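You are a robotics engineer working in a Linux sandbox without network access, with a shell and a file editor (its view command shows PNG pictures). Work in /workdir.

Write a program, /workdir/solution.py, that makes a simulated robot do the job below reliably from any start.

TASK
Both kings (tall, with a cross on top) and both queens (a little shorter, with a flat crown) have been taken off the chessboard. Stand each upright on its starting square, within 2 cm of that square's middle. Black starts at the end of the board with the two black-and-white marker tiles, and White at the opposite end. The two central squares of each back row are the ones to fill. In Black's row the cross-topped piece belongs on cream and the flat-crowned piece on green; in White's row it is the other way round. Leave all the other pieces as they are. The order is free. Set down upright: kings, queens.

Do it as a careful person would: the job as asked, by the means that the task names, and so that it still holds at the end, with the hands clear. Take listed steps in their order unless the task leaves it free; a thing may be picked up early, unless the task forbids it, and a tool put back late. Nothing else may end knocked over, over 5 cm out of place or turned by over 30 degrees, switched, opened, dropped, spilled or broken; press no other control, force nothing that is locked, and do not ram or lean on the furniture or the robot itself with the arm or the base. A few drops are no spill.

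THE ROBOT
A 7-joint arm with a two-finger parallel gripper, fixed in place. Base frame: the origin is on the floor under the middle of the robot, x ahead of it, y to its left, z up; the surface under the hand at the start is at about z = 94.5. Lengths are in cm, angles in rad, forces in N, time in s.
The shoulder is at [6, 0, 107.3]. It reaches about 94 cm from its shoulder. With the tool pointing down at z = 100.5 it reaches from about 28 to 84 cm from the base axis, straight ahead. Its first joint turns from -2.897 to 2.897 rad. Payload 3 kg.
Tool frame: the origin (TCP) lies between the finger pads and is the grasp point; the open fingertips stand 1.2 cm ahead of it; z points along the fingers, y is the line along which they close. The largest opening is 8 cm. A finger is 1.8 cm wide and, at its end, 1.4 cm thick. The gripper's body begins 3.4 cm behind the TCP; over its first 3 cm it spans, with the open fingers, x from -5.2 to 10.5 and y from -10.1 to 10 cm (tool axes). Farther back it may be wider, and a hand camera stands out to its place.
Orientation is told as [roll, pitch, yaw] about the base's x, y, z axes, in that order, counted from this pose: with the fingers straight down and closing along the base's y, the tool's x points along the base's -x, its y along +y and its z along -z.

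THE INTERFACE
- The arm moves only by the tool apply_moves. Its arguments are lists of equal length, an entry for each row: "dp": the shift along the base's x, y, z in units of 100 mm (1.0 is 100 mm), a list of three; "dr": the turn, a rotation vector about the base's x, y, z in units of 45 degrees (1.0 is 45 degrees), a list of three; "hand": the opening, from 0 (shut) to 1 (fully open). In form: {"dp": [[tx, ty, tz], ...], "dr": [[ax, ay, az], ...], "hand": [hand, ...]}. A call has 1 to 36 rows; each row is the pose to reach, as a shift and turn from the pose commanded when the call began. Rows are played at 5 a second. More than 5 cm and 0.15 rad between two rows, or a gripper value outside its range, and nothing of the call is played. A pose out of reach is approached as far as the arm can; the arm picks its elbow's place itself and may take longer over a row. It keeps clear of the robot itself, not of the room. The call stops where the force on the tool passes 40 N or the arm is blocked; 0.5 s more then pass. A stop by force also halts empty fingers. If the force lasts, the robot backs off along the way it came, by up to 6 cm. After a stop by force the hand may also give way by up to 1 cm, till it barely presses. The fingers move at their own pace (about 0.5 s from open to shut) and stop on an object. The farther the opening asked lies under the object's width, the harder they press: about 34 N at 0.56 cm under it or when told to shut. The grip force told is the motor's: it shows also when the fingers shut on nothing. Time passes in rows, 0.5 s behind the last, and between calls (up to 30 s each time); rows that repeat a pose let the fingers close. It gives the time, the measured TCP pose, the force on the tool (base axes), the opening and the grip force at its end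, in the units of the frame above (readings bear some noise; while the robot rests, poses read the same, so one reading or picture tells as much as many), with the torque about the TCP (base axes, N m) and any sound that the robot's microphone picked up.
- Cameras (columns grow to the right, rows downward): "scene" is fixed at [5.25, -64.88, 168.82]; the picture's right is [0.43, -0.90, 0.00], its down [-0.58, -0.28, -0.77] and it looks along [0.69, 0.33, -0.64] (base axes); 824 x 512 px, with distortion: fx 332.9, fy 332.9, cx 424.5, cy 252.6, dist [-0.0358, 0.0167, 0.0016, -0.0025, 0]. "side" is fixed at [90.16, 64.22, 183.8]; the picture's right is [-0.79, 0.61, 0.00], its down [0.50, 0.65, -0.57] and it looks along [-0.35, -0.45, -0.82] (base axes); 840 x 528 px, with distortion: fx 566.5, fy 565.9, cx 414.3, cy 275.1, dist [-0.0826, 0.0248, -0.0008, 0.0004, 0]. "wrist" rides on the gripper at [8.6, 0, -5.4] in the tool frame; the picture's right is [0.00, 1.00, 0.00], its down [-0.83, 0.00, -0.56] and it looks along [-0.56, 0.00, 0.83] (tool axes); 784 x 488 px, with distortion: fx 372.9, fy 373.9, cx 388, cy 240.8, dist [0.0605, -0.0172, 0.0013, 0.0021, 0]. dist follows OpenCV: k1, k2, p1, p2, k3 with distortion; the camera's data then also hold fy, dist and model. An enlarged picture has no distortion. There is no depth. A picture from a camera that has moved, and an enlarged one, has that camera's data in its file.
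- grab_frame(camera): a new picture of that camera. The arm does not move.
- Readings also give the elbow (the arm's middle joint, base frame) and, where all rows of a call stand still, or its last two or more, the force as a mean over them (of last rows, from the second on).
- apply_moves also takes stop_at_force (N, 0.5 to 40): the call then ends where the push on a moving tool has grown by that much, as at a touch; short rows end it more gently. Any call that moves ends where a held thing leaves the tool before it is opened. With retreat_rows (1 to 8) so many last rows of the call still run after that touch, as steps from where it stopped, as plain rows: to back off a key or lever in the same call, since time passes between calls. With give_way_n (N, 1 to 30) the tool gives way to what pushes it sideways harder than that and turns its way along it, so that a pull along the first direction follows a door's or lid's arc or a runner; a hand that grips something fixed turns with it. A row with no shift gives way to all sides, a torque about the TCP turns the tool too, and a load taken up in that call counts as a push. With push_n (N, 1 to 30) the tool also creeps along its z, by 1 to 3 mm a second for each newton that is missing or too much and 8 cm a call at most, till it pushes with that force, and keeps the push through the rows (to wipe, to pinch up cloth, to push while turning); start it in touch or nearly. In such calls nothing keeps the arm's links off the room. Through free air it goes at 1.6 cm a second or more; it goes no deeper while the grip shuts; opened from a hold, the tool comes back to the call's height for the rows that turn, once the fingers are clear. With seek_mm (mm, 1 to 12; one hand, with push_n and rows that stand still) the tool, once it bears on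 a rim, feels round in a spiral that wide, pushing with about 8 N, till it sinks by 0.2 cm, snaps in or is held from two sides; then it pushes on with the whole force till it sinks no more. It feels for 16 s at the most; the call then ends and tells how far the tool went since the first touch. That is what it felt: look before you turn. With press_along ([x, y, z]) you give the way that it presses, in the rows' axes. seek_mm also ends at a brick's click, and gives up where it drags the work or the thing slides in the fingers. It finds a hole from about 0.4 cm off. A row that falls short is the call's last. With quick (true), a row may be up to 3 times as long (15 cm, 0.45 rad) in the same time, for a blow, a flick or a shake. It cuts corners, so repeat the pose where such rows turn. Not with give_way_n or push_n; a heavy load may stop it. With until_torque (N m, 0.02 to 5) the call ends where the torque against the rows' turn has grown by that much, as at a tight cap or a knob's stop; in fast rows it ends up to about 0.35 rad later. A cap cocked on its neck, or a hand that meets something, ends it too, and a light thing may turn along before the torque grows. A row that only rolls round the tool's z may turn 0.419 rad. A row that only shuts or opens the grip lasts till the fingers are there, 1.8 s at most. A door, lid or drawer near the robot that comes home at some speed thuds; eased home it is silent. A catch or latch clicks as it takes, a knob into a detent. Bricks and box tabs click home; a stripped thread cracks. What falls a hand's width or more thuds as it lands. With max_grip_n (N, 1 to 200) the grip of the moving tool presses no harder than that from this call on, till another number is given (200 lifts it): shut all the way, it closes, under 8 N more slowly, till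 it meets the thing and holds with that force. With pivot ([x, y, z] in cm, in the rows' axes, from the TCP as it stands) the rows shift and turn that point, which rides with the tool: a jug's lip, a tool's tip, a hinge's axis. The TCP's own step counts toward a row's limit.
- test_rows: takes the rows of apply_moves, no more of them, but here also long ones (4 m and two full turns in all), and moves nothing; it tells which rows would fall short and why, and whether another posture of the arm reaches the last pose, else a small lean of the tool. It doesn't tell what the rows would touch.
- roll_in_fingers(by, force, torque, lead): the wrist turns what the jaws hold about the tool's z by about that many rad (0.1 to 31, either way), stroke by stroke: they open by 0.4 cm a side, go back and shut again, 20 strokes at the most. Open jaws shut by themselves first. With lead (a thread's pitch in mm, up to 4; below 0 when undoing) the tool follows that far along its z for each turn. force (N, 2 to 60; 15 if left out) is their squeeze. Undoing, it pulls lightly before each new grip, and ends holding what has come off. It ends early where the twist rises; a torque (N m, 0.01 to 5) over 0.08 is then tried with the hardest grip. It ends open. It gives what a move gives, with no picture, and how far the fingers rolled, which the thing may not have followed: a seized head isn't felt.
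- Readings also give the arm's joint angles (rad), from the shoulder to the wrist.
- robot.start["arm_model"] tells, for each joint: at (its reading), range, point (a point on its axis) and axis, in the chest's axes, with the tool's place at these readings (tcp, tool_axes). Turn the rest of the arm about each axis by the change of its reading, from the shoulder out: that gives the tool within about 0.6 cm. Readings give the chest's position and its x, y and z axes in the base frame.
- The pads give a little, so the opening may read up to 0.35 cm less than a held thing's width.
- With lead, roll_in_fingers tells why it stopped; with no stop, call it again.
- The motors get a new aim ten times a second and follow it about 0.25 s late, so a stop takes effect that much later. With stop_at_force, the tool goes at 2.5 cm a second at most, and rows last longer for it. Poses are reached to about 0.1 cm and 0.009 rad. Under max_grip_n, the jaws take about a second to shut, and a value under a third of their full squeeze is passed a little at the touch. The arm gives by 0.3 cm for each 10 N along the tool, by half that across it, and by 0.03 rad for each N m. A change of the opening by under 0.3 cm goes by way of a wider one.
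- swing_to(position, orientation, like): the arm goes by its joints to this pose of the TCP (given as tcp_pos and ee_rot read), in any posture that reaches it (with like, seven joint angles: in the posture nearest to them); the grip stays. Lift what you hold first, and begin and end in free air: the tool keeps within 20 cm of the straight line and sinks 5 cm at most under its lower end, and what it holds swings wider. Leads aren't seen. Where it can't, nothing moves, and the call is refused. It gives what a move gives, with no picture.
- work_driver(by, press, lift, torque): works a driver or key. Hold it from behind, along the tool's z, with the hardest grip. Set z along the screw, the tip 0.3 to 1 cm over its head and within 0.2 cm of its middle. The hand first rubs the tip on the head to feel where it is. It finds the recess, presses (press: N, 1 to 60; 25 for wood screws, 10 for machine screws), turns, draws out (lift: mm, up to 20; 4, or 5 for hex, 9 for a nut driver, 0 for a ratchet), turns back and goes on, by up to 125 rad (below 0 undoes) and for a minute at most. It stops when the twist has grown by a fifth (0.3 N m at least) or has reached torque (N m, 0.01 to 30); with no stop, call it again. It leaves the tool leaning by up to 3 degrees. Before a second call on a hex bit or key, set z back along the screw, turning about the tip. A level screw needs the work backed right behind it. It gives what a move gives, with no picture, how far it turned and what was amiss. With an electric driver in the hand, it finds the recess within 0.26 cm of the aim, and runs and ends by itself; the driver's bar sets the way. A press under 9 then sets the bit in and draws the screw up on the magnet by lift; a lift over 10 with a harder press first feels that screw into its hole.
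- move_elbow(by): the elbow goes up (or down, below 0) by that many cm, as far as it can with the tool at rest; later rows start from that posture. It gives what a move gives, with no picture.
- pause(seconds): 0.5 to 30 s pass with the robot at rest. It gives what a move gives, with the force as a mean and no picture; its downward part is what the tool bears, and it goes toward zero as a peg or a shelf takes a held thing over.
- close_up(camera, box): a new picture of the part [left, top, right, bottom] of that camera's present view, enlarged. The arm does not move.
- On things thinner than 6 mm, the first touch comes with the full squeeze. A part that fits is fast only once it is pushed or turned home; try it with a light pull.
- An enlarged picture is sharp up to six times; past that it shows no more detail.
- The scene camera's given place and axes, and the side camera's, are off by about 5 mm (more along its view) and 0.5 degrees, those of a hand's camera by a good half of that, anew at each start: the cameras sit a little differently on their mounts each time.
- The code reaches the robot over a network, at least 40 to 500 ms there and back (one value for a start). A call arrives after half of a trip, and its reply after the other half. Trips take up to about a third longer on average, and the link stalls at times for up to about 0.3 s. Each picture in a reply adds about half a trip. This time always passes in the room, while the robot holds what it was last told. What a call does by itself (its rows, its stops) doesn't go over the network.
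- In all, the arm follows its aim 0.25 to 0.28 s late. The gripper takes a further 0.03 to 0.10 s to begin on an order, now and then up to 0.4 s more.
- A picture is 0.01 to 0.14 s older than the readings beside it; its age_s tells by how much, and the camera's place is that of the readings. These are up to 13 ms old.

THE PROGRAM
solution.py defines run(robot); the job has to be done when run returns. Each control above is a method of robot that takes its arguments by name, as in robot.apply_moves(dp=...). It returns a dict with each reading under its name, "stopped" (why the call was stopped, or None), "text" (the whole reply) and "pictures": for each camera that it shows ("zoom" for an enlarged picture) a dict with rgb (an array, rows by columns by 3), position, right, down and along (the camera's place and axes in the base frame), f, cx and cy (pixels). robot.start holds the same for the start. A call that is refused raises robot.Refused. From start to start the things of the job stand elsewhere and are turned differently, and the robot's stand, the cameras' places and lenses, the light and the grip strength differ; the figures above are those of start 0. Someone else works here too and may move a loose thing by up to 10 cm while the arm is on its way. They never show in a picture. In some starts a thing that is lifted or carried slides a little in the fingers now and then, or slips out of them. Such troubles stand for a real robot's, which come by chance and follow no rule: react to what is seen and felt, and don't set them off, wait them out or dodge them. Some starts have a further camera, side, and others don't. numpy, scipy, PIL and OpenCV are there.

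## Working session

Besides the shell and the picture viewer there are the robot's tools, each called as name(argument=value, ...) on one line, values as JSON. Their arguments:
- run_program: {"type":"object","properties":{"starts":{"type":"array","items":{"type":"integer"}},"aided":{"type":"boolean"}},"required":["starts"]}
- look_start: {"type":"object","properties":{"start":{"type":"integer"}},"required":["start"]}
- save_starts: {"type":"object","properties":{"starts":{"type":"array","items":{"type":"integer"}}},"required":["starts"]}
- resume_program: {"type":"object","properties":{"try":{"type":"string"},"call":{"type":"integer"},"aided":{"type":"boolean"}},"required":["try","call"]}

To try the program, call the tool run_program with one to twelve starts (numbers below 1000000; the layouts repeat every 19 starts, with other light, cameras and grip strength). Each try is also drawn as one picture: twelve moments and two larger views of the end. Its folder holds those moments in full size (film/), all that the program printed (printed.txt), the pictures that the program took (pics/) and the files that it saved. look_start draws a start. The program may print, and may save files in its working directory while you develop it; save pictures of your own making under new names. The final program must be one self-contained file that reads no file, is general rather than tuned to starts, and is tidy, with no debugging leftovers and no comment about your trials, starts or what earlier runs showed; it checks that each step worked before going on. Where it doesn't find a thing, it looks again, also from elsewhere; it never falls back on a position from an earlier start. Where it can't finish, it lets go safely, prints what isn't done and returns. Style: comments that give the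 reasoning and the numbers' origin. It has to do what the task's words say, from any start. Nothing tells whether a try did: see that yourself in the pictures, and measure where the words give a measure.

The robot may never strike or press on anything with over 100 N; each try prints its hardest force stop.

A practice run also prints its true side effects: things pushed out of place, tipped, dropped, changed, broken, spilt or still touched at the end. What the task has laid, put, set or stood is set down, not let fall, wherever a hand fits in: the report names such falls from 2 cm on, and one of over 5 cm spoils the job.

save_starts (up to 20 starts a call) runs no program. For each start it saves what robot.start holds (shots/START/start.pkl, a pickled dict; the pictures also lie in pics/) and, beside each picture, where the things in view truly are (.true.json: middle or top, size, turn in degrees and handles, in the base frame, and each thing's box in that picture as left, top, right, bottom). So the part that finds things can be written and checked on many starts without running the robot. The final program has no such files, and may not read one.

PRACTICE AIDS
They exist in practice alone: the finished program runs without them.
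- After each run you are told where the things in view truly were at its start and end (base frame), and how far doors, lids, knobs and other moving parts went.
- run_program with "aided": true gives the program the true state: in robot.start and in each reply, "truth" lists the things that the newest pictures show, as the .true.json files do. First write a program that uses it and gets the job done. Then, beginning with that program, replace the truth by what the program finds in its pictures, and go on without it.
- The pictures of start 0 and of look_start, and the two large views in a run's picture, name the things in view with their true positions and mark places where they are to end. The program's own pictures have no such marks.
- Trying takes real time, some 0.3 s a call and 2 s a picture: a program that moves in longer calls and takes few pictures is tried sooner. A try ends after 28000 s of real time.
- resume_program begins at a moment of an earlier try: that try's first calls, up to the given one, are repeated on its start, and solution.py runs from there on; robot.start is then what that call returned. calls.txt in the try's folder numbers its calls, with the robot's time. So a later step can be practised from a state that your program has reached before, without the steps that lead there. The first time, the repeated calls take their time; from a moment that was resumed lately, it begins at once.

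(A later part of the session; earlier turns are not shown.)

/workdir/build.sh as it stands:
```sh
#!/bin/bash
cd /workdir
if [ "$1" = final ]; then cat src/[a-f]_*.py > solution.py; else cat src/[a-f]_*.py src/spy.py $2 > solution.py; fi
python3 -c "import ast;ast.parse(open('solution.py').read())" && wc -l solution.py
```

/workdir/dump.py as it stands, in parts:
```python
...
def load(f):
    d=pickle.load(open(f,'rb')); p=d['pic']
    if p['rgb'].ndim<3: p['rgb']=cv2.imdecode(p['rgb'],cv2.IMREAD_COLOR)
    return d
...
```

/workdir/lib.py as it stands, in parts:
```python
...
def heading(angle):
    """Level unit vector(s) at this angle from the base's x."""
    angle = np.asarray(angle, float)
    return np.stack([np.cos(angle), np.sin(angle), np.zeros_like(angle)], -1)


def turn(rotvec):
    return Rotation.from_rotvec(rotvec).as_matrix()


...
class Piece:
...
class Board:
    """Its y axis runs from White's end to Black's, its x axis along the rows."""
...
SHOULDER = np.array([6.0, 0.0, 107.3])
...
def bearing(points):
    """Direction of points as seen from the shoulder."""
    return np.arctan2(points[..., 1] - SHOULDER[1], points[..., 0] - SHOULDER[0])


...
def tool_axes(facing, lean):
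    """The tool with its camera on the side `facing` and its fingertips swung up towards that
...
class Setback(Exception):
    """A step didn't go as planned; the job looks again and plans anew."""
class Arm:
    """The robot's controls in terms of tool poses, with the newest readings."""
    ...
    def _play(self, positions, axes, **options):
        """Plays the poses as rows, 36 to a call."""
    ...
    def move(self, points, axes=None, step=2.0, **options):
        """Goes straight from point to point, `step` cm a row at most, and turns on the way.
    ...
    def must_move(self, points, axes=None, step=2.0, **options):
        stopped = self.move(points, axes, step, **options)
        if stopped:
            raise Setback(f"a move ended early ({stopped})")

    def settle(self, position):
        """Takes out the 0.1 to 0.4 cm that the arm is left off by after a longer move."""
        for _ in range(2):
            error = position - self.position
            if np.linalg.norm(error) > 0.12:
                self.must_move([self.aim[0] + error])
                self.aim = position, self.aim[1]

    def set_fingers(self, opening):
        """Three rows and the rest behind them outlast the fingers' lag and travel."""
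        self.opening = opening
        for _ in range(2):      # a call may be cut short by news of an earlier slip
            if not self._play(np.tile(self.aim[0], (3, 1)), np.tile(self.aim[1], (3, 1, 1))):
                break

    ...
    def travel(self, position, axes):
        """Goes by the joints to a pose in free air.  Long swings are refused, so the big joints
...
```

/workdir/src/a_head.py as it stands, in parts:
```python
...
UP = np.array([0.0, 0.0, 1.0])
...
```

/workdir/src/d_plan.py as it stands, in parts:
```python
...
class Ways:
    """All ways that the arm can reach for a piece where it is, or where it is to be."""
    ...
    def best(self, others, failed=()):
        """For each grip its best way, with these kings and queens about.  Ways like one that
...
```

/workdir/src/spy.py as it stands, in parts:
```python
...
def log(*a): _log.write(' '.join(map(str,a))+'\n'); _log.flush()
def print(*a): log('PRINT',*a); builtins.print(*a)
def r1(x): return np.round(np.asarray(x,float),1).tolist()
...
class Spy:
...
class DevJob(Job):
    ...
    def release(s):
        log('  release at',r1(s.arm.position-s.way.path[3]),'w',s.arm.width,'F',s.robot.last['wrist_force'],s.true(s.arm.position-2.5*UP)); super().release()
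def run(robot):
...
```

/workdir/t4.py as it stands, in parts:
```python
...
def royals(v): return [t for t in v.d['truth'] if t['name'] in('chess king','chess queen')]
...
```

```bash
cd /workdir && for d in runs/012_* runs/013_* runs/014*; do echo $d; grep -E "^PLAN [wb]|taken|release" $d/log.txt | sed -E 's/ -> \[[^]]*\] [0-9.]+//; s/F \[[^]]*\]//; s/#.*//; s/release at//' | tr '\n' ' ' | sed 's/PLAN/\n/g' | cut -c1-200; echo; done; for d in runs/011_*; do echo $d; grep -E " (grip|touch) " $d/log.txt | awk '{for(i=1;i<=NF;i++) if($i=="w") printf "%s %s %s | ", $1,$(i+1),$(i+2)}'; echo; done
```

```text
runs/012_start13

 white king 68.7 [6.7, 10.0] [1.5, 1.4] 2.8s    taken w 1.67 [true king d=[-0.1, -0.0, 0.1] tilt 1]     [-0.0, -0.0, 0.0] w 1.66  [true king d=[0.1, 0.0, 0.9] tilt 1] 
 white queen 45.7 [7.2, 0.0] [1.6, 1.5] 1.0s    taken w 1.58 [true queen d=[-0.1, -0.1, 0.2] tilt 0]     [-0.0, -0.0, -0.1] w 1.56  [true queen d=[0.2, -0.0, -0.3] tilt 0] 
 black king 92.3 [6.7, 50.0] [1.0, 1.1] 1.2s    taken w 1.64 [true king d=[0.0, -0.0, 0.2] tilt 1]     [-0.0, -0.0, -0.0] w 1.64  [true king d=[0.0, -0.1, 0.9] tilt 0] 
 black king 64.0 [7.2, 40.0] [0.4, -1.1] 0.9s    taken w 1.71 [true king d=[-0.0, -0.0, 0.2] tilt 0]     [0.1, -0.0, -0.0] w 1.71  [true king d=[0.0, 0.1, 0.3] tilt 0] 
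 black queen 48.4 [7.2, 30.0] [1.3, 0.5] 0.5s    taken w 1.62 [true queen d=[0.1, -0.1, 0.2] tilt 0]     [0.0, -0.1, -0.0] w 1.65  [true queen d=[0.1, 0.0, -0.2] tilt 0] 

runs/012_start7

 white queen 25.3 [7.2, -20.0] [1.4, 1.4] 3.1s    taken w 1.52 [true queen d=[0.1, -0.0, 0.2] tilt 0]     [-0.0, 0.0, -0.1] w 1.43  [true queen d=[-0.2, -0.1, -0.2] tilt 0] 
 white king 35.7 [6.7, 0.0] [1.6, 1.5] 1.5s    taken w 1.62 [true king d=[-0.2, -0.3, 0.2] tilt 1]     [0.1, -0.1, 0.0] w 1.58  [true king d=[-0.2, -0.1, 0.9] tilt 1] 
 white queen 76.3 [7.2, 10.0] [1.4, 1.4] 1.0s    taken w 1.49 [true queen d=[0.2, 0.1, 0.2] tilt 0]     [0.1, 0.0, -0.1] w 1.46  [true queen d=[0.1, -0.0, -0.1] tilt 0] 
 black king 91.2 [6.7, 45.0] [1.0, 1.2] 1.4s    taken w 1.64 [true king d=[-0.1, 0.0, 0.2] tilt 0]     [0.1, 0.0, -0.0] w 1.64  [true king d=[-0.1, 0.0, 0.9] tilt 0] 
 black king 60.2 [6.7, 0.0] [1.6, 0.6] 1.3s    taken w 1.59 [true king d=[-0.1, -0.2, 0.2] tilt 0]     [0.1, -0.0, 0.0] w 1.59  [true king d=[0.2, -0.2, 1.0] tilt 0] 
 black queen 69.1 [7.2, 0.0] [1.6, 1.5] 0.4s    taken w 1.53 [true queen d=[-0.2, -0.2, 0.2] tilt 0]     [-0.1, -0.1, -0.0] w 1.5  [true queen d=[0.3, -0.0, -0.2] tilt 0] 

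runs/013_start20

 white queen 27.6 [7.2, 10.0] [1.5, 1.4] 3.5s    taken w 1.66 [true queen d=[-0.1, 0.0, 0.0] tilt 0]     [0.0, -0.1, -0.1] w 1.59  [true queen d=[-0.0, 0.1, -0.4] tilt 1] 
 white king 62.5 [6.7, 0.0] [1.6, 1.5] 1.5s    taken w 1.6 [true king d=[-0.0, -0.0, -0.0] tilt 1]     [0.0, -0.0, 0.1] w 1.6  [true king d=[-0.0, 0.1, 0.6] tilt 4] 
 black king 90.3 [6.7, 40.0] [1.1, 1.2] 1.4s     [-4.4, -0.2, 13.5] w 0.0  [true queen d=[-12.5, 6.6, -13.4] tilt 0] 
 black queen 73.3 [7.2, 0.0] [1.6, 1.5] 0.4s    taken w 1.35 [true queen d=[0.0, -0.1, 0.7] tilt 0]     [0.1, -0.1, -0.6] w 1.35  [true queen d=[-0.0, 0.0, 0.3] tilt 0] 
 black king 81.0 [5.2, 75.0] [1.1, 0.3] 0.7s     [-1.9, -0.5, 13.1] w 0.0  [true king d=[0.6, 0.7, -7.4] tilt 0] 
 black king 74.7 [6.7, -10.0] [1.5, 0.4] 0.5s    taken w 1.54 [true king d=[0.1, 0.1, 0.0] tilt 0]  
 black king 64.7 [5.2, 75.0] [1.1, 0.2] 0.7s    taken w 1.05 [true king d=[0.1, 0.1, -0.0] tilt 95]  

runs/013_start21

 white queen 58.0 [7.2, 0.0] [1.6, 1.5] 4.4s    taken w 1.64 [true queen d=[-0.1, -0.0, 0.0] tilt 0]     [-0.0, 0.1, -0.0] w 1.59  [true queen d=[-0.2, -0.1, -0.4] tilt 0] 
 white king 57.4 [6.7, 0.0] [1.6, 1.5] 1.3s    taken w 1.61 [true king d=[-0.0, -0.0, 0.1] tilt 1]     [0.0, 0.0, -0.0] w 1.61  [true king d=[-0.1, 0.0, 0.8] tilt 1] 
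 black queen 86.6 [7.2, 25.0] [1.3, 0.7] 0.7s    taken w 1.66 [true queen d=[0.1, -0.0, 0.1] tilt 0]     [-0.0, -0.0, -0.1] w 1.62  [true queen d=[0.0, -0.0, -0.3] tilt 0] 
 black king 93.4 [6.7, 55.0] [0.8, 1.1] 1.0s    taken w 1.63 [true king d=[-0.0, 0.0, 0.0] tilt 1]     [-0.1, -0.1, -0.0] w 1.63  [true king d=[-0.0, -0.0, 0.8] tilt 1] 
 black king 67.8 [6.7, 0.0] [1.6, 0.5] 0.7s    taken w 1.55 [true king d=[-0.1, -0.1, 0.0] tilt 1]     [0.1, 0.0, 0.1] w 1.55  [true king d=[-0.2, -0.0, 0.7] tilt 1] 

runs/013_start23

 white queen 33.4 [7.2, 0.0] [1.6, 1.5] 3.6s    taken w 1.65 [true queen d=[-0.3, 0.1, 0.0] tilt 0]     [0.1, -0.0, -0.1] w 1.6  [true queen d=[-0.2, 0.2, -0.3] tilt 0] 
 black king 84.2 [6.7, -20.0] [1.2, 0.1] 1.5s    taken w 1.62 [true king d=[-0.2, 0.3, -0.0] tilt 1]     [0.1, -0.0, 0.0] w 1.62  [true king d=[-0.2, 0.0, 0.7] tilt 1] 
 white king 38.3 [6.7, 0.0] [1.6, 1.4] 0.8s    taken w 1.6 [true king d=[-0.2, 0.0, 0.0] tilt 0]     [0.0, -0.0, -0.0] w 1.6  [true king d=[-0.3, 0.2, 0.7] tilt 1] 
 black queen 88.5 [7.2, 35.0] [1.2, 1.2] 0.8s    taken w 1.71 [true queen d=[-0.0, -0.0, 0.0] tilt 0]     [-0.0, 0.1, -0.0] w 1.67  [true queen d=[0.0, 0.1, -0.3] tilt 0] 
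 black queen 68.1 [7.2, 10.0] [1.5, 1.4] 0.4s    taken w 1.69 [true queen d=[-0.2, 0.1, 0.0] tilt 0]     [0.1, -0.1, -0.0] w 1.64  [true queen d=[0.1, -0.2, -0.4] tilt 1] 

runs/013_start28

 white queen 53.3 [7.2, 0.0] [1.5, 1.5] 4.0s    taken w 1.65 [true queen d=[-0.0, -0.2, 0.0] tilt 0]     [0.1, -0.1, -0.1] w 1.63  [true queen d=[-0.1, -0.0, -0.3] tilt 0] 
 black queen 46.9 [7.2, 0.0] [1.6, 1.5] 2.2s    taken w 1.61 [true queen d=[-0.0, -0.0, 0.1] tilt 0]     [0.0, -0.0, -0.1] w 1.59  [true queen d=[0.1, -0.0, -0.3] tilt 0] 
 white king 49.8 [6.7, 0.0] [1.6, 1.5] 1.2s    taken w 1.6 [true king d=[0.0, -0.1, 0.1] tilt 1]     [0.1, -0.0, 0.0] w 1.6  [true king d=[-0.1, 0.1, 0.7] tilt 1] 
 black king 85.6 [6.7, 25.0] [1.3, 1.3] 1.3s    taken w 1.6 [true king d=[0.1, 0.0, 0.1] tilt 1]     [0.1, 0.1, 0.0] w 1.6  [true king d=[0.0, -0.0, 0.7] tilt 1] 
 black king 68.2 [6.7, 0.0] [1.6, 0.5] 0.6s    taken w 1.62 [true king d=[-0.1, -0.0, 0.1] tilt 0]     [0.1, -0.0, -0.0] w 1.62  [true king d=[-0.0, -0.0, 0.7] tilt 0] 

runs/013_start29

 white queen 42.6 [7.2, 0.0] [1.6, 1.5] 4.4s    taken w 1.74 [true queen d=[-0.1, -0.0, 0.0] tilt 0]     [0.0, -0.0, -0.0] w 1.71  [true queen d=[-0.1, 0.0, -0.5] tilt 0] 
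 white king 56.4 [6.7, 0.0] [1.6, 1.5] 1.7s    taken w 1.61 [true king d=[-0.0, -0.0, -0.0] tilt 0]     [-0.0, -0.1, -0.0] w 1.61  [true king d=[0.1, 0.0, 0.7] tilt 0] 
 black king 69.3 [6.7, 0.0] [1.6, 0.5] 1.0s    taken w 1.62 [true king d=[0.1, 0.0, -0.1] tilt 0]     [0.0, 0.0, 0.0] w 1.62  [true king d=[-0.0, 0.0, 0.7] tilt 0] 
 black queen 72.9 [7.2, 0.0] [1.6, 1.5] 0.4s    taken w 1.62 [true queen d=[-0.0, -0.0, 0.0] tilt 0]     [0.0, 0.0, -0.0] w 1.61  [true queen d=[0.1, 0.0, -0.3] tilt 0] 

runs/013_start34

 black king 71.3 [6.7, 0.0] [1.6, 0.6] 3.8s    taken w 1.52 [true king d=[-0.1, -0.1, 0.0] tilt 0]     [-0.0, 0.0, 0.0] w 1.52  [true king d=[0.0, -0.2, 0.7] tilt 0] 
 black queen 66.9 [7.2, 0.0] [1.5, 1.4] 1.3s    taken w 1.61 [true queen d=[-0.1, 0.0, -0.0] tilt 0]     [0.1, -0.0, -0.2] w 1.42  [true queen d=[-0.1, 0.1, -0.1] tilt 0] 
 white queen 88.7 [7.2, 30.0] [1.1, 0.7] 1.0s    taken w 1.75 [true queen d=[0.1, -0.3, 0.1] tilt 3]     [-0.0, 0.1, -0.3] w 1.53  [true queen d=[0.0, -0.2, -0.1] tilt 3] 
 white king 70.7 [6.7, 10.0] [1.5, 1.3] 0.8s    taken w 1.59 [true king d=[-0.0, -0.1, 0.1] tilt 1]     [0.0, 0.0, -0.0] w 1.59  [true king d=[0.1, -0.1, 0.7] tilt 1] 

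runs/014_start20

runs/011_start10
grip 1.61 queen | touch 1.53 queen | grip 1.61 king | touch 1.61 king | grip 1.64 queen | touch 1.59 queen | grip 1.62 king | touch 1.63 king | 
runs/011_start4
grip 1.75 queen | touch 1.71 queen | grip 1.61 king | touch 1.61 king | grip 1.61 king | touch 1.61 king | grip 1.62 king | touch 1.62 king | grip 1.67 queen | touch 1.6 queen | grip 1.62 queen | touch 1.58 queen | 
runs/011_start7

runs/011_start9
grip 1.56 queen | touch 1.56 queen | grip 1.64 queen | touch 1.58 queen | grip 1.55 king | touch 1.55 king | grip 1.6 king | touch 1.6 king | grip 1.54 king | touch 1.55 king | 
```

```bash
cd /workdir && cat > src/x_trial.py <<'EOF'
FORCES=[6]
def run(real):
    robot=Spy(real); arm=Arm(robot); rng=np.random.default_rng()
    arm.move([np.r_[arm.position[:2],130]],step=4)
    def true(i): return robot.royals()[i]
    def piece(i):
        t=true(i); kind=t['name'][6:]
        if t['tilt']>10 or abs(t['centre'][2]-99)>1: return None
        return Piece('',kind,np.r_[t['centre'][:2],94.5])
    board=Board(np.array([0,200,98.1]),0.0)
    sq=[t for t in robot.truth if t['name'].startswith('square')]
    c=np.mean([t['top'] if 'top' in t else t['centre'] for t in sq],0); board=Board(c,np.radians(sq[0]['yaw']))
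    def st(i):
        t=true(i); return f"w{arm.width} {r1((t['centre']-arm.position)@arm.axes)} t{t['tilt']}"
    for rep in range(4):
      for i in range(4):
        if len(robot.royals())<4: log('royals missing'); return
        p=piece(i)
        if p is None: continue
        others=[q for j in range(4) if j!=i and (q:=piece(j))]
        ways=Ways(p,board).best(others)
        if not ways: continue
        way=max(ways.values(),key=lambda w:w.worth); F=FORCES[(rep+i)%len(FORCES)]
        out=[f"{i} {p.kind} {r1(way.grip)} F{F} t={robot.last['time']}"]
        try:
            arm.travel(way.path[0],way.axes); arm.opening=4.0
            arm.must_move(way.path[1:],way.axes); arm.settle(way.path[3])
            arm.opening=0; arm._play(np.tile(arm.aim[0],(3,1)),np.tile(arm.aim[1],(3,1,1)),max_grip_n=F)
            out.append(f"shut ff{robot.last['finger_force']} "+st(i))
            arm.must_move(way.path[::-1][1:],step=1.5); out.append('high '+st(i))
            R=turn(-0.3*UP); far=SHOULDER+R@(way.path[0]-SHOULDER)
            arm.travel(far,R@way.axes); out.append('far '+st(i))
            arm.travel(way.path[0],way.axes); out.append('back '+st(i))
            arm.must_move([way.path[1],way.path[3]+2.8*UP],way.axes,step=1.5,stop_at_force=4)
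            arm.move([way.path[2],way.path[3]-1.2*UP],step=0.2,stop_at_force=3); out.append('touch '+st(i))
        except Setback as s: out.append('SETBACK '+str(s)[:40])
        lost=not arm.holding
        try:
            arm.set_fingers(4); arm.move([way.path[1],way.path[0]] if arm.position[2]<way.path[1][2] else [way.path[0]],step=2)
        except Setback as s: out.append('SETBACK2')
        if lost:
            robot.pause(seconds=2); out.append(f"LOST moved {r1(true(i)['centre']-p.foot) if len(robot.royals())==4 else None} tilt {true(i)['tilt'] if len(robot.royals())==4 else None}")
        log('TRIAL',' | '.join(out))
EOF
python3 - <<'EOF'
import json
d=json.load(open('/workdir/shots/21/pics/000_scene.true.json')) if __import__('os').path.exists('/workdir/shots/21/pics/000_scene.true.json') else None
print(str(d)[:900])
EOF
ls shots/21 shots/21/pics; ./build.sh dev src/x_trial.py
```

```text
{'time_s': 0.0, 'things': [{'name': 'chess king', 'centre': [99.6, 3.6, 99.3], 'size': [3.2, 3.2, 9.7], 'yaw': -89.0, 'tilt': 0, 'foot_top_z': [94.5, 104.2], 'box': [96, 233, 123, 271]}, {'name': 'square e8', 'top': [49.3, 42.8, 98.1], 'size': [3.3, 3.3], 'yaw': 1.0}, {'name': 'chess queen', 'centre': [92.5, 4.5, 98.8], 'size': [3.2, 3.2, 8.6], 'yaw': -35.0, 'tilt': 0, 'foot_top_z': [94.5, 103.1], 'box': [116, 241, 144, 277]}, {'name': 'square d8', 'top': [45.4, 42.7, 98.1], 'size': [3.3, 3.3], 'yaw': 1.0}, {'name': 'chess king', 'centre': [59.0, -21.8, 99.3], 'size': [3.2, 3.2, 9.7], 'yaw': -81.0, 'tilt': 0, 'foot_top_z': [94.5, 104.2], 'box': [305, 202, 319, 237]}, {'name': 'square e1', 'top': [49.8, 15.3, 98.1], 'size': [3.3, 3.3], 'yaw': 1.0}, {'name': 'chess queen', 'centre': [61.6, -16.1, 98.8], 'size': [3.2, 3.2, 8.6], 'yaw': -173.0, 'tilt': 0, 'foot_top_z': [94.5,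 103.1], 'box': 
shots/21:
pics
start.pkl

shots/21/pics:
000_scene.json
000_scene.png
000_scene.true.json
000_side.json
000_side.png
000_side.true.json
000_wrist.json
000_wrist.png
000_wrist.true.json
1388 solution.py
```

run_program(starts=[20,34], aided=true)

```text
start 20: the program ran to its end; ended at 250 s after 98 calls; force stops 0; side effects: white queen tipped; black queen tipped; black king tipped; black king on the floor; picture: runs/017_start20/film.png
truly, at the start (base frame, cm): chess king middle [96.2, -7.1, 99.3], turned 94.0 degrees; square e8 top [55.6, 52.8, 98.1], turned 1.0 degrees; chess queen middle [79.3, -0.8, 98.8], turned 68.0 degrees; square d8 top [51.7, 52.7, 98.1], turned 1.0 degrees; chess king middle [68.4, 1.8, 99.3], turned 110.0 degrees; square e1 top [56.1, 25.3, 98.1], turned 1.0 degrees; chess queen middle [32.9, -6.2, 98.8], turned 88.0 degrees; square d1 top [52.2, 25.2, 98.1], turned 1.0 degrees; chess knight middle [44.1, 25.2, 101.9], turned 150.0 degrees; chess pawn middle [40.3, 29.1, 101.1], turned -74.0 degrees; chess pawn middle [44.4, 29.0, 101.1], turned -176.0 degrees; chess rook middle [40.4, 25.0, 101.7], turned -118.0 degrees; chess pawn middle [48.2, 29.1, 101.1], turned -2.0 degrees; chess bishop middle [48.4, 25.2, 102.0], turned -179.0 degrees; chess pawn middle [48.0, 41.0, 101.1], turned -27.0 degrees; chess pawn middle [52.1, 37.1, 101.1], turned -26.0 degrees
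truly, at the end (base frame, cm): chess king middle [87.1, -30.5, 1.2], turned 174.0 degrees; chess queen middle [81.1, 11.7, 95.9], turned -15.0 degrees; square d8 top [51.7, 52.7, 98.1], turned 1.0 degrees; chess king middle [67.9, 2.1, 99.3], turned 98.0 degrees; square e1 top [56.1, 25.3, 98.1], turned 1.0 degrees; chess queen middle [38.6, -1.8, 95.9], turned 129.0 degrees; square d1 top [52.2, 25.2, 98.1], turned 1.0 degrees; chess rook middle [67.7, 25.5, 101.7], turned -70.0 degrees; chess bishop middle [60.0, 25.4, 102.0], turned 81.0 degrees; chess pawn middle [67.8, 29.4, 101.1], turned -135.0 degrees; chess pawn middle [63.8, 29.3, 101.1], turned 90.0 degrees; chess pawn middle [60.1, 29.3, 101.1], turned -169.0 degrees; chess bishop middle [48.4, 25.2, 102.0], turned -179.0 degrees; chess knight middle [60.0, 33.3, 101.9], turned 60.0 degrees; chess knight middle [44.1, 25.2, 101.9], turned 150.0 degrees; chess pawn middle [48.2, 29.1, 101.1], turned -2.0 degrees
truly, parts that move: clock start key slides from 0 (shut) to 2 (open) mm: -0 at the start, -0 to -0 on the way, -0 at the end; clock reset key slides from 0 (shut) to 2 (open) mm: -0 at the start, -0 to -0 on the way, -0 at the end; clock lever turns from -4 (shut) to 4 (open) degrees: -3.5 at the start, -3.5 to -3.5 on the way, -3.5 at the end; top drawer slides from 0 (shut) to 300 (open) mm: 0 at the start, 0 to 0 on the way, 0 at the end; middle drawer slides from 0 (shut) to 300 (open) mm: 0 at the start, 0 to 0 on the way, 0 at the end

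start 34: the program ran to its end; ended at 515 s after 182 calls; force stops 0; side effects: none; picture: runs/017_start34/film.png
truly, at the start (base frame, cm): chess king middle [71.4, 28.6, 99.3], turned -76.0 degrees; square e8 top [57.2, -47.0, 98.1], turned 136.0 degrees; chess queen middle [72.9, 1.3, 98.8], turned -42.0 degrees; square d8 top [60.0, -49.7, 98.1], turned 136.0 degrees; chess king middle [76.2, 6.2, 99.3], turned -1.0 degrees; square e1 top [76.3, -27.2, 98.1], turned 136.0 degrees; chess queen middle [91.9, -21.2, 98.8], turned 135.0 degrees; square d1 top [79.1, -30.0, 98.1], turned 136.0 degrees; clock lever middle [45.3, 21.3, 100.5], turned to -3.5 degrees (shut -4.0, open 4.0); clock reset key middle [48.0, 25.5, 97.9], slid to -0.0 (shut 0.0, open 0.2); clock start key middle [49.6, 24.0, 97.9], slid to -0.0 (shut 0.0, open 0.2); chess clock middle [46.3, 22.3, 97.1], turned 135.0 degrees; wooden tray middle [32.0, 33.8, 97.0], turned 135.0 degrees
truly, at the end (base frame, cm): chess king middle [72.7, 28.9, 99.3], turned -86.0 degrees; square e8 top [57.2, -47.0, 98.1], turned 136.0 degrees; chess queen middle [72.8, 2.2, 98.8], turned -35.0 degrees; square d8 top [60.0, -49.7, 98.1], turned 136.0 degrees; chess king middle [76.1, 6.0, 99.3], turned -2.0 degrees; square e1 top [76.3, -27.2, 98.1], turned 136.0 degrees; chess queen middle [92.3, -21.3, 98.8], turned 136.0 degrees; square d1 top [79.1, -30.0, 98.1], turned 136.0 degrees; chess bishop middle [81.8, -32.6, 102.0], turned -44.0 degrees; chess bishop middle [73.5, -24.6, 102.0], turned -144.0 degrees; chess knight middle [84.9, -35.6, 101.9], turned -75.0 degrees; chess rook middle [87.6, -38.1, 101.7], turned 17.0 degrees; chess pawn middle [79.1, -35.5, 101.1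], turned 133.0 degrees; chess pawn middle [70.6, -27.2, 101.1], turned -34.0 degrees; chess rook middle [67.9, -19.2, 101.7], turned 65.0 degrees; chess pawn middle [81.9, -38.1, 101.1], turned -41.0 degrees
truly, parts that move: clock lever turns from -4 (shut) to 4 (open) degrees: -3.5 at the start, -3.5 to -3.5 on the way, -3.5 at the end; clock reset key slides from 0 (shut) to 2 (open) mm: -0 at the start, -0 to -0 on the way, -0 at the end; clock start key slides from 0 (shut) to 2 (open) mm: -0 at the start, -0 to -0 on the way, -0 at the end
```

```bash
cd /workdir && grep -h TRIAL runs/017_start20/log.txt | cut -c7-330; echo; grep -h TRIAL runs/017_start34/log.txt | cut -c7-330
```

```text
0 king [6.7, 40.0] F6 t=1.2 | shut ff7.5 w1.67 [-1.1, 0.0, 1.4] t1 | high w1.67 [-1.1, 0.0, 1.3] t1 | far w1.67 [-1.1, -0.0, 1.4] t1 | back w1.66 [-1.1, 0.0, 1.5] t3 | touch w1.66 [-1.1, -0.0, 1.5] t2
1 queen [7.2, 0.0] F6 t=36.8 | shut ff7.6 w1.76 [0.0, 0.0, 2.9] t0 | high w1.76 [0.0, 0.1, 2.9] t0 | far w1.76 [0.0, 0.0, 3.0] t0 | SETBACK a swing ended early (the held thing left | LOST moved [1.8, 12.5, 1.4] tilt 94
2 king [6.7, 0.0] F6 t=60.4 | shut ff7.2 w1.7 [-0.1, 0.0, 1.7] t1 | high w1.7 [-0.0, 0.1, 1.8] t1 | far w1.7 [0.0, 0.0, 1.7] t1 | back w1.7 [-0.0, 0.1, 1.8] t1 | touch w1.7 [0.0, 0.1, 1.8] t1
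3 queen [7.2, 10.0] F6 t=89.3 | shut ff8.4 w1.72 [-0.5, -0.0, 2.9] t0 | high w1.73 [-0.5, -0.0, 2.9] t0 | far w1.73 [-0.5, 0.0, 2.9] t0 | back w1.73 [-0.5, -0.1, 2.9] t0 | SETBACK a move ended early (stopped in row 9: th | LOST moved [-0.3, 0.2, 4.3] tilt 0
0 king [6.7, 40.0] F6 t=117.8 | shut ff7.0 w1.66 [-1.1, -0.0, 1.3] t0 | high w1.66 [-1.2, 0.0, 1.4] t0 | SETBACK a swing ended early (the held thing left | LOST moved [-9.4, -23.4, -93.3] tilt 95
2 king [6.7, 0.0] F6 t=141.8 | shut ff7.3 w1.71 [0.0, 0.0, 1.8] t0 | high w1.71 [0.1, 0.0, 1.9] t0 | far w1.71 [-0.0, 0.1, 1.9] t0 | back w1.71 [-0.0, -0.0, 1.9] t0 | touch w1.71 [0.0, -0.0, 1.8] t0
3 queen [7.2, 10.0] F6 t=173.9 | shut ff8.3 w1.77 [-0.5, 0.0, 2.9] t0 | SETBACK a move ended early (stopped in row 10: t | LOST moved [6.0, 4.2, 1.4] tilt 94
2 king [6.7, 0.0] F6 t=190.6 | shut ff6.9 w1.69 [-0.1, -0.0, 1.8] t1 | high w1.69 [-0.0, 0.0, 1.9] t1 | far w1.69 [-0.1, -0.0, 1.8] t1 | back w1.68 [-0.0, 0.0, 1.9] t2 | touch w1.69 [0.2, 0.0, 2.2] t0
2 king [6.7, 0.0] F6 t=220.8 | shut ff6.4 w1.66 [0.1, 0.0, 1.8] t1 | high w1.66 [0.1, 0.0, 1.8] t1 | far w1.66 [0.1, -0.0, 1.8] t1 | back w1.67 [0.0, 0.2, 1.9] t5 | touch w1.67 [-0.0, 0.2, 1.8] t5

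0 king [6.7, 0.0] F6 t=1.3 | shut ff3.9 w1.68 [0.0, -0.0, 1.8] t1 | high w1.68 [-0.0, -0.1, 1.8] t1 | far w1.68 [0.1, -0.0, 1.8] t1 | back w1.69 [-0.0, -0.1, 1.8] t1 | touch w1.69 [0.0, -0.1, 1.8] t1
1 queen [7.2, 0.0] F6 t=31.6 | shut ff8.4 w1.71 [-0.1, 0.0, 2.9] t0 | high w1.71 [-0.0, 0.0, 2.9] t0 | far w1.71 [-0.0, 0.0, 2.9] t1 | back w1.68 [-0.1, -0.0, 2.9] t0 | touch w1.52 [-0.1, 0.0, 2.6] t0
2 king [6.7, 0.0] F6 t=61.6 | shut ff6.0 w1.68 [-0.0, 0.0, 1.8] t0 | high w1.68 [-0.1, -0.1, 1.9] t0 | far w1.68 [-0.1, -0.1, 1.9] t0 | back w1.68 [-0.1, 0.0, 1.9] t0 | touch w1.73 [-0.1, 0.1, 3.7] t2
3 queen [7.2, 35.0] F6 t=91.1 | shut ff8.3 w1.82 [-1.7, -0.0, 2.3] t0 | high w1.82 [-1.6, -0.0, 2.4] t2 | far w1.82 [-1.6, 0.0, 2.4] t2 | back w1.82 [-1.6, -0.1, 2.4] t2 | touch w1.56 [-1.1, -0.1, 2.0] t2
0 king [6.7, 0.0] F6 t=124.2 | shut ff8.7 w1.69 [-0.1, -0.0, 1.8] t1 | high w1.69 [-0.0, 0.0, 1.8] t1 | far w1.69 [-0.2, -0.2, 1.9] t4 | back w1.68 [-0.4, -0.1, 1.8] t7 | touch w1.68 [-0.4, -0.2, 1.8] t6
1 queen [7.2, 0.0] F6 t=158.5 | shut ff9.0 w1.7 [-0.0, -0.0, 2.9] t0 | high w1.7 [-0.1, -0.0, 2.9] t0 | far w1.69 [-0.1, -0.0, 2.8] t1 | back w1.69 [-0.1, -0.0, 2.8] t0 | touch w1.4 [-0.0, -0.1, 2.4] t0
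2 king [6.7, 0.0] F6 t=189.5 | shut ff6.4 w1.67 [0.1, -0.1, 1.8] t1 | high w1.67 [0.1, -0.0, 1.9] t1 | far w1.67 [0.1, -0.0, 1.9] t1 | back w1.67 [0.1, -0.1, 1.8] t1 | touch w1.67 [0.1, -0.0, 1.8] t0
3 queen [7.2, 35.0] F6 t=218.9 | shut ff4.6 w1.92 [-1.7, -0.1, 2.5] t1 | high w1.89 [-1.7, 0.0, 2.4] t1 | far w1.92 [-1.7, -0.1, 2.4] t1 | back w1.72 [-1.8, 0.0, 2.3] t2 | touch w1.49 [-1.4, 0.0, 2.0] t0
0 king [6.7, 0.0] F6 t=252.6 | shut ff8.2 w1.67 [0.0, -0.0, 1.8] t0 | high w1.67 [-0.0, 0.0, 1.9] t0 | far w1.67 [0.0, 0.0, 2.2] t0 | back w1.67 [0.0, -0.0, 2.2] t1 | touch w1.68 [-0.1, 0.1, 2.1] t0
1 queen [7.2, 0.0] F6 t=285.6 | shut ff8.2 w1.73 [-0.0, -0.0, 3.0] t0 | high w1.73 [-0.0, 0.0, 3.0] t0 | far w1.73 [0.0, 0.0, 3.0] t0 | back w1.73 [-0.0, -0.0, 3.0] t0 | touch w1.43 [0.0, -0.0, 2.5] t1
2 king [6.7, 0.0] F6 t=317.6 | shut ff6.8 w1.67 [-0.0, 0.0, 1.7] t1 | high w1.64 [0.1, -0.0, 1.8] t0 | far w1.69 [0.1, -0.0, 2.2] t1 | back w1.67 [0.1, 0.0, 2.1] t1 | touch w1.67 [0.1, -0.0, 2.2] t1
3 queen [7.2, 35.0] F6 t=348.4 | shut ff8.8 w1.8 [-1.7, 0.0, 2.3] t0 | high w1.8 [-1.7, -0.0, 2.4] t0 | far w1.8 [-1.6, 0.0, 2.4] t1 | back w1.8 [-1.6, -0.0, 2.4] t0 | touch w1.73 [-1.6, 0.0, 2.3] t0
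0 king [6.7, 0.0] F6 t=382.6 | shut ff5.8 w1.66 [0.1, -0.0, 1.8] t1 | high w1.66 [0.1, -0.0, 1.9] t1 | far w1.66 [0.1, -0.0, 1.9] t1 | back w1.67 [0.0, -0.1, 2.0] t3 | touch w1.66 [0.1, -0.0, 2.1] t3
1 queen [7.2, 0.0] F6 t=417.8 | shut ff8.3 w1.73 [-0.1, 0.0, 2.9] t0 | high w1.73 [-0.1, -0.0, 2.9] t0 | far w1.73 [-0.0, 0.0, 2.9] t0 | back w1.73 [-0.1, -0.0, 2.9] t0 | touch w1.44 [0.0, 0.3, 2.2] t7
2 king [6.7, 0.0] F6 t=448.9 | shut ff8.7 w1.67 [-0.1, -0.1, 1.8] t1 | high w1.67 [-0.1, -0.1, 1.9] t1 | far w1.67 [-0.1, 0.0, 1.8] t1 | back w1.67 [-0.1, -0.0, 1.9] t1 | touch w1.67 [-0.0, -0.0, 1.8] t1
3 queen [7.2, 35.0] F6 t=480.7 | shut ff8.2 w1.84 [-1.7, -0.0, 2.4] t0 | high w1.84 [-1.7, -0.0, 2.4] t0 | far w1.73 [-1.7, 0.1, 2.3] t1 | back w1.73 [-1.7, 0.0, 2.3] t1 | touch w1.48 [-1.4, -0.0, 2.0] t0
```

```bash
cd /workdir && grep -n "" runs/017_start20/log.txt | grep -v TRIAL | cut -c1-330 | head -60; echo; grep "force on the tool changed" runs/015_start20/log.txt | cut -c1-330 | tail -5;  grep "left the tool" runs/013_start20/log.txt | cut -c1-400 | head
```

```text
1:     ! 11 apply_moves 33.0 [96.22, -7.12, 101.25] w 1.66 ["stopped in row 18: the force on the tool changed by as much as was asked; the commanded pose now lies on the row's line, as far along as the tool got"]
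3:     ! 21 swing_to 55.6 [79.29, -0.79, 117.39] w 0.0 ['heard: thud', 'stopped: the held thing left the tool; the commanded pose is now the measured one']
4:   MOVED 21 swing_to 55.6 chess queen [75.8, -22.5, 114.4] -> [81.1, 11.7, 95.9] tilt 94 tcp [75.85, -22.53, 117.38] [79.29, -0.79, 117.39]
6:     ! 33 apply_moves 85.5 [68.47, 1.79, 101.15] w 1.7 ["stopped in row 18: the force on the tool changed by as much as was asked; the commanded pose now lies on the row's line, as far along as the tool got"]
8:     ! 43 apply_moves 111.6 [32.94, -6.15, 104.43] w 0.01 ['stopped in row 9: the held thing left the tool; the commanded pose is now the measured one']
10:     ! 53 swing_to 134.7 [85.57, -31.78, 116.67] w 0.04 ['heard: thud, thud', 'stopped: the held thing left the tool; the commanded pose is now the measured one']
11:   MOVED 53 swing_to 134.7 chess king [91.4, -6.7, 114.8] -> [81.4, -31.8, 1.2] tilt 96 tcp [91.42, -6.68, 116.65] [85.57, -31.78, 116.67]
12:   MOVED 54 apply_moves 136.1 chess king [81.4, -31.8, 1.2] -> [87.1, -30.5, 1.2] tilt 95 tcp [85.57, -31.78, 116.67] [85.57, -31.78, 116.69]
14:     ! 66 apply_moves 170.1 [68.4, 1.93, 101.23] w 1.71 ["stopped in row 17: the force on the tool changed by as much as was asked; the commanded pose now lies on the row's line, as far along as the tool got"]
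16:     ! 73 apply_moves 185.2 [33.51, -5.53, 111.74] w 0.0 ['stopped in row 10: the held thing left the tool; the commanded pose is now the measured one']
17:   MOVED 73 apply_moves 185.2 chess queen [32.6, -6.0, 98.8] -> [38.6, -1.8, 95.9] tilt 94 tcp [32.61, -6.04, 101.77] [33.51, -5.53, 111.74]
19:     ! 85 apply_moves 217.0 [68.39, 1.86, 101.59] w 1.69 ["stopped in row 16: the force on the tool changed by as much as was asked; the commanded pose now lies on the row's line, as far along as the tool got"]
21:     ! 96 apply_moves 245.9 [68.2, 1.67, 101.34] w 1.67 ["stopped in row 17: the force on the tool changed by as much as was asked; the commanded pose now lies on the row's line, as far along as the tool got"]

     ! 99 apply_moves 196.6 [91.85, -7.42, 114.66] w 0.0 ['stopped in row 13: the held thing left the tool; the commanded pose is now the measured one']
PRINT Setback: a move ended early (stopped in row 13: the held thing left the tool; the commanded pose is now the measured one).
     ! 145 apply_moves 286.8 [79.38, -11.46, 109.3] w 0.0 ['stopped in row 12: the held thing left the tool; the commanded pose is now the measured one']
PRINT Setback: a move ended early (stopped in row 12: the held thing left the tool; the commanded pose is now the measured one).
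     ! 172 swing_to 329.2 [75.16, 23.83, 116.66] w 0.0 ['stopped: the held thing left the tool; the commanded pose is now the measured one']
PRINT Setback: a swing ended early (the held thing left the tool; the commanded pose is now the measured one).
     ! 198 swing_to 382.4 [68.94, 4.43, 115.34] w 0.01 ['stopped: the held thing left the tool; the commanded pose is now the measured one']
PRINT Setback: a swing ended early (the held thing left the tool; the commanded pose is now the measured one).
```

```bash
cd /workdir && cat > src/x_trial.py <<'EOF'
# (force, style)
PLAN=[(200,'vert')]*2+[(200,'slow')]*2+[(200,'swing')]*3
HEIGHT={'king':6.7,'queen':6.5}; LEAN=0
def run(real):
    robot=Spy(real); arm=Arm(robot)
    arm.move([np.r_[arm.position[:2],130]],step=4)
    def true(i): return robot.royals()[i]
    def piece(i):
        t=true(i); kind=t['name'][6:]
        if t['tilt']>10 or abs(t['centre'][2]-99)>1: return None
        return Piece('',kind,np.r_[t['centre'][:2],94.5])
    sq=[t for t in robot.truth if t['name'].startswith('square')]
    c=np.mean([t['top'] for t in sq],0); board=Board(c,np.radians(sq[0]['yaw']))
    def st(i):
        t=true(i); d=(t['centre']-arm.position)@arm.axes; return f"w{arm.width} {d[0]:.1f},{d[1]:.1f},{d[2]:.1f} t{t['tilt']}"
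    for F,style in PLAN:
      for i in range(4):
        if len(robot.royals())<4: log('royals missing'); return
        p=piece(i)
        if p is None: continue
        others=[q for j in range(4) if j!=i and (q:=piece(j))]
        ways=Ways(p,board,[(HEIGHT[p.kind],LEAN)]).best(others)
        if not ways: continue
        way=max(ways.values(),key=lambda w:w.worth)
        out=[f"{i} {p.kind} {r1(way.grip)} F{F} {style}"]
        try:
            arm.travel(way.path[0],way.axes); arm.opening=4.0
            arm.must_move(way.path[1:],way.axes); arm.settle(way.path[3])
            arm.opening=0; arm._play(np.tile(arm.aim[0],(3,1)),np.tile(arm.aim[1],(3,1,1)),max_grip_n=F)
            out.append(st(i))
            arm.must_move(way.path[::-1][1:],step=1.5); out.append('high '+st(i))
            R=turn(0.2*UP); far=SHOULDER+R@(way.path[0]-SHOULDER)
            if style=='swing':
                arm.travel(far,R@way.axes); out.append('far '+st(i))
                arm.travel(way.path[0],way.axes); out.append('back '+st(i))
            elif style=='slow':
                for tag,goal in (('far',far),('back',way.path[0])):
                    s=np.arange(1,21)/20; s=s*s*(3-2*s)
                    stop=arm._play(arm.aim[0]+s[:,None]*(goal-arm.aim[0]),np.tile(way.axes,(20,1,1)))
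                    if stop: raise Setback(stop)
                    out.append(tag+' '+st(i))
            else:
                arm.must_move([way.path[1]],step=1.5); out.append('low '+st(i))
                arm.must_move([way.path[0]],step=1.5); out.append('high '+st(i))
            arm.must_move([way.path[1],way.path[3]+2.8*UP],way.axes,step=1.5,stop_at_force=4)
            arm.move([way.path[2],way.path[3]-1.2*UP],step=0.2,stop_at_force=3); out.append('touch '+st(i))
        except Setback as s: out.append('SETBACK')
        lost=not arm.holding
        try:
            arm.set_fingers(4); arm.move([way.path[1],way.path[0]] if arm.position[2]<way.path[1][2] else [way.path[0]],step=2)
        except Setback as s: out.append('SETBACK2')
        if lost:
            robot.pause(seconds=2); out.append(f"LOST moved {r1(true(i)['centre']-p.foot) if len(robot.royals())==4 else None} tilt {true(i)['tilt'] if len(robot.royals())==4 else None}")
        log('TRIAL',' | '.join(out))
EOF
./build.sh dev src/x_trial.py
```

```text
1399 solution.py
```

run_program(starts=[20], aided=true)

```text
start 20: the program ran to its end; ended at 399 s after 148 calls; force stops 0; side effects: none; picture: runs/018_start20/film.png
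truly, at the start (base frame, cm): chess king middle [96.2, -7.1, 99.3], turned 94.0 degrees; square e8 top [55.6, 52.8, 98.1], turned 1.0 degrees; chess queen middle [79.3, -0.8, 98.8], turned 68.0 degrees; square d8 top [51.7, 52.7, 98.1], turned 1.0 degrees; chess king middle [68.4, 1.8, 99.3], turned 110.0 degrees; square e1 top [56.1, 25.3, 98.1], turned 1.0 degrees; chess queen middle [32.9, -6.2, 98.8], turned 88.0 degrees; square d1 top [52.2, 25.2, 98.1], turned 1.0 degrees; chess knight middle [44.1, 25.2, 101.9], turned 150.0 degrees; chess pawn middle [40.3, 29.1, 101.1], turned -74.0 degrees; chess pawn middle [44.4, 29.0, 101.1], turned -176.0 degrees; chess rook middle [40.4, 25.0, 101.7], turned -118.0 degrees; chess pawn middle [48.2, 29.1, 101.1], turned -2.0 degrees; chess bishop middle [48.4, 25.2, 102.0], turned -179.0 degrees; chess pawn middle [48.0, 41.0, 101.1], turned -27.0 degrees; chess pawn middle [52.1, 37.1, 101.1], turned -26.0 degrees
truly, at the end (base frame, cm): chess king middle [96.2, -7.1, 99.3], turned 94.0 degrees; chess queen middle [79.9, -0.8, 98.8], turned 81.0 degrees; square d8 top [51.7, 52.7, 98.1], turned 1.0 degrees; chess king middle [68.3, 1.9, 99.3], turned 109.0 degrees; square e1 top [56.1, 25.3, 98.1], turned 1.0 degrees; chess queen middle [32.9, -6.2, 98.8], turned 88.0 degrees; square d1 top [52.2, 25.2, 98.1], turned 1.0 degrees; chess rook middle [67.7, 25.5, 101.7], turned -70.0 degrees; chess bishop middle [60.0, 25.4, 102.0], turned 81.0 degrees; chess pawn middle [67.8, 29.4, 101.1], turned -135.0 degrees; chess pawn middle [63.8, 29.3, 101.1], turned 90.0 degrees; chess pawn middle [60.1, 29.3, 101.1], turned -169.0 degrees; chess bishop middle [48.4, 25.2, 102.0], turned -179.0 degrees; chess knight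 middle [60.0, 33.3, 101.9], turned 60.0 degrees; chess knight middle [44.1, 25.2, 101.9], turned 150.0 degrees; chess pawn middle [48.2, 29.1, 101.1], turned -2.0 degrees
truly, parts that move: clock start key slides from 0 (shut) to 2 (open) mm: -0 at the start, -0 to -0 on the way, -0 at the end; clock lever turns from -4 (shut) to 4 (open) degrees: -3.5 at the start, -3.5 to -3.5 on the way, -3.5 at the end; clock reset key slides from 0 (shut) to 2 (open) mm: -0 at the start, -0 to -0 on the way, -0 at the end; top drawer slides from 0 (shut) to 300 (open) mm: 0 at the start, 0 to 0 on the way, 0 at the end
```

```bash
cd /workdir && grep -h -E "TRIAL|left the" runs/018_start20/log.txt | cut -c1-230
```

```text
TRIAL 1 queen [6.5, 0.0] F200 vert | w1.4 -0.0,0.0,2.2 t0 | high w1.35 -0.0,-0.0,2.3 t1 | low w1.35 -0.0,0.0,2.2 t1 | high w1.35 -0.0,-0.1,2.2 t1 | touch w1.33 0.0,-0.0,2.4 t0
TRIAL 2 king [6.7, 0.0] F200 vert | w1.58 0.0,0.1,1.8 t1 | high w1.58 -0.0,0.0,1.8 t1 | low w1.58 -0.1,0.0,1.8 t1 | high w1.58 -0.0,0.0,1.8 t1 | touch w1.58 0.0,0.0,1.8 t1
TRIAL 1 queen [6.5, 0.0] F200 vert | w1.37 -0.1,-0.0,2.2 t1 | high w1.36 -0.1,-0.1,2.2 t1 | low w1.36 -0.1,-0.1,2.3 t1 | high w1.36 -0.1,-0.0,2.3 t1 | touch w1.36 -0.2,-0.0,2.3 t1
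TRIAL 2 king [6.7, 0.0] F200 vert | w1.61 0.1,-0.0,1.7 t0 | high w1.61 0.1,0.0,1.8 t0 | low w1.61 0.1,0.0,1.8 t0 | high w1.61 0.1,0.0,1.7 t0 | touch w1.61 0.0,-0.0,1.7 t0
TRIAL 1 queen [6.5, 0.0] F200 slow | w1.35 -0.1,-0.0,2.1 t0 | high w1.35 -0.1,0.0,2.2 t0 | far w1.35 -0.0,0.1,2.1 t0 | back w1.35 -0.1,0.0,2.2 t0 | touch w1.35 -0.1,0.0,2.2 t0
TRIAL 2 king [6.7, 0.0] F200 slow | w1.59 0.1,-0.0,1.8 t1 | high w1.59 0.1,0.0,1.9 t1 | far w1.59 0.0,0.0,1.8 t1 | back w1.59 0.1,0.1,1.9 t1 | touch w1.59 0.1,-0.0,1.8 t1
TRIAL 1 queen [6.5, 0.0] F200 slow | w1.36 -0.1,0.0,2.2 t0 | high w1.33 -0.1,0.0,2.4 t0 | far w1.33 -0.1,-0.1,2.4 t0 | back w1.33 -0.1,0.0,2.4 t0 | touch w1.33 -0.1,0.0,2.4 t0
TRIAL 2 king [6.7, 0.0] F200 slow | w1.63 0.0,0.0,1.8 t0 | high w1.63 0.0,-0.0,1.8 t0 | far w1.63 0.1,-0.0,1.7 t0 | back w1.63 0.0,-0.0,1.8 t0 | touch w1.63 -0.0,0.0,2.0 t0
TRIAL 1 queen [6.5, 0.0] F200 swing | w1.36 0.1,0.0,2.2 t1 | high w1.36 0.1,-0.1,2.2 t0 | far w1.36 0.1,-0.0,2.2 t0 | back w1.36 0.1,-0.1,2.2 t0 | touch w1.36 0.1,-0.0,2.2 t0
TRIAL 2 king [6.7, 0.0] F200 swing | w1.58 0.0,-0.0,1.8 t0 | high w1.58 -0.0,-0.1,2.0 t2 | far w1.58 0.1,-0.1,2.0 t2 | back w1.58 0.1,-0.1,2.0 t3 | touch w1.58 0.1,-0.1,1.9 t2
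TRIAL 1 queen [6.5, 0.0] F200 swing | w1.33 -0.1,-0.0,2.2 t0 | high w1.33 -0.1,-0.0,2.2 t0 | far w1.33 -0.0,0.0,2.2 t0 | back w1.33 -0.1,0.0,2.3 t0 | touch w1.33 -0.1,0.0,2.2 t0
TRIAL 2 king [6.7, 0.0] F200 swing | w1.59 0.0,0.0,1.8 t0 | high w1.58 -0.0,0.2,1.8 t5 | far w1.58 0.0,0.1,1.8 t5 | back w1.58 -0.0,0.1,1.7 t4 | touch w1.58 -0.0,0.1,1.7 t4
TRIAL 1 queen [6.5, 0.0] F200 swing | w1.36 -0.1,0.0,2.1 t0 | high w1.0 -0.1,0.0,1.7 t0 | far w1.0 -0.1,0.0,1.7 t0 | back w1.0 -0.1,0.0,1.7 t0 | touch w1.0 -0.1,-0.0,1.7 t0
TRIAL 2 king [6.7, 0.0] F200 swing | w1.61 0.1,0.0,1.9 t0 | high w1.61 0.0,0.0,2.0 t0 | far w1.61 0.0,-0.0,1.9 t0 | back w1.61 0.0,-0.1,1.9 t0 | touch w1.61 0.0,-0.0,1.9 t0
```

```bash
cd /workdir && cp src/x_trial.py src/x_trial1.py && cat > src/x_probe.py <<'EOF'
def run(real):
    robot=Spy(real); arm=Arm(robot)
    arm.move([np.r_[arm.position[:2],130]],step=4)
    def true(i): return robot.royals()[i]
    def probe(i,lean,cases):
        foot=np.r_[true(i)['centre'][:2],94.5]; axes=tool_axes(bearing(foot),np.radians(lean))
        arm.travel(foot+22*UP,axes); arm.opening=3.5; arm.must_move([foot+12*UP],axes)
        for h,dx in cases:
            t=true(i)
            if t['tilt']>10: return
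            foot=np.r_[t['centre'][:2],94.5]
            goal=foot+h*UP+dx*heading(bearing(foot))
            arm.move([goal],step=1.0); arm.settle(goal); arm.set_fingers(0)
            t=true(i); d=t['centre']-arm.position
            log('PROBE',t['name'][6:],'lean',lean,'h',h,'dx',dx,'w',arm.width,'now dx %.2f h %.2f'%(-d@heading(bearing(foot)),(4.85 if 'king' in t['name'] else 4.3)-d[2]),'tilt',t['tilt'])
            arm.set_fingers(3.5)
        arm.move([arm.position+15*UP])
    probe(1,0,[(5.6,dx) for dx in (0,0.15,0.3,0.45,0.6,0.75,-0.2,-0.4,-0.6)]+[(h,0) for h in (5.8,6.0,6.2,6.4,6.6,6.8,7.0)])
    probe(2,0,[(6.7,dx) for dx in (0,0.2,0.4,0.6,-0.3,-0.6)]+[(h,0) for h in (6.4,6.55,6.85,7.0,7.2,7.5)])
    probe(2,40,[(h,0) for h in (4.4,4.7,5.0,5.3,5.6,5.9,6.2,6.4,6.6,6.8,7.0)])
    probe(1,40,[(h,0) for h in (4.6,5.0,5.3,5.6,5.9,6.2,6.5,6.8,7.1)])
EOF
./build.sh dev src/x_probe.py
```

```text
1366 solution.py
```

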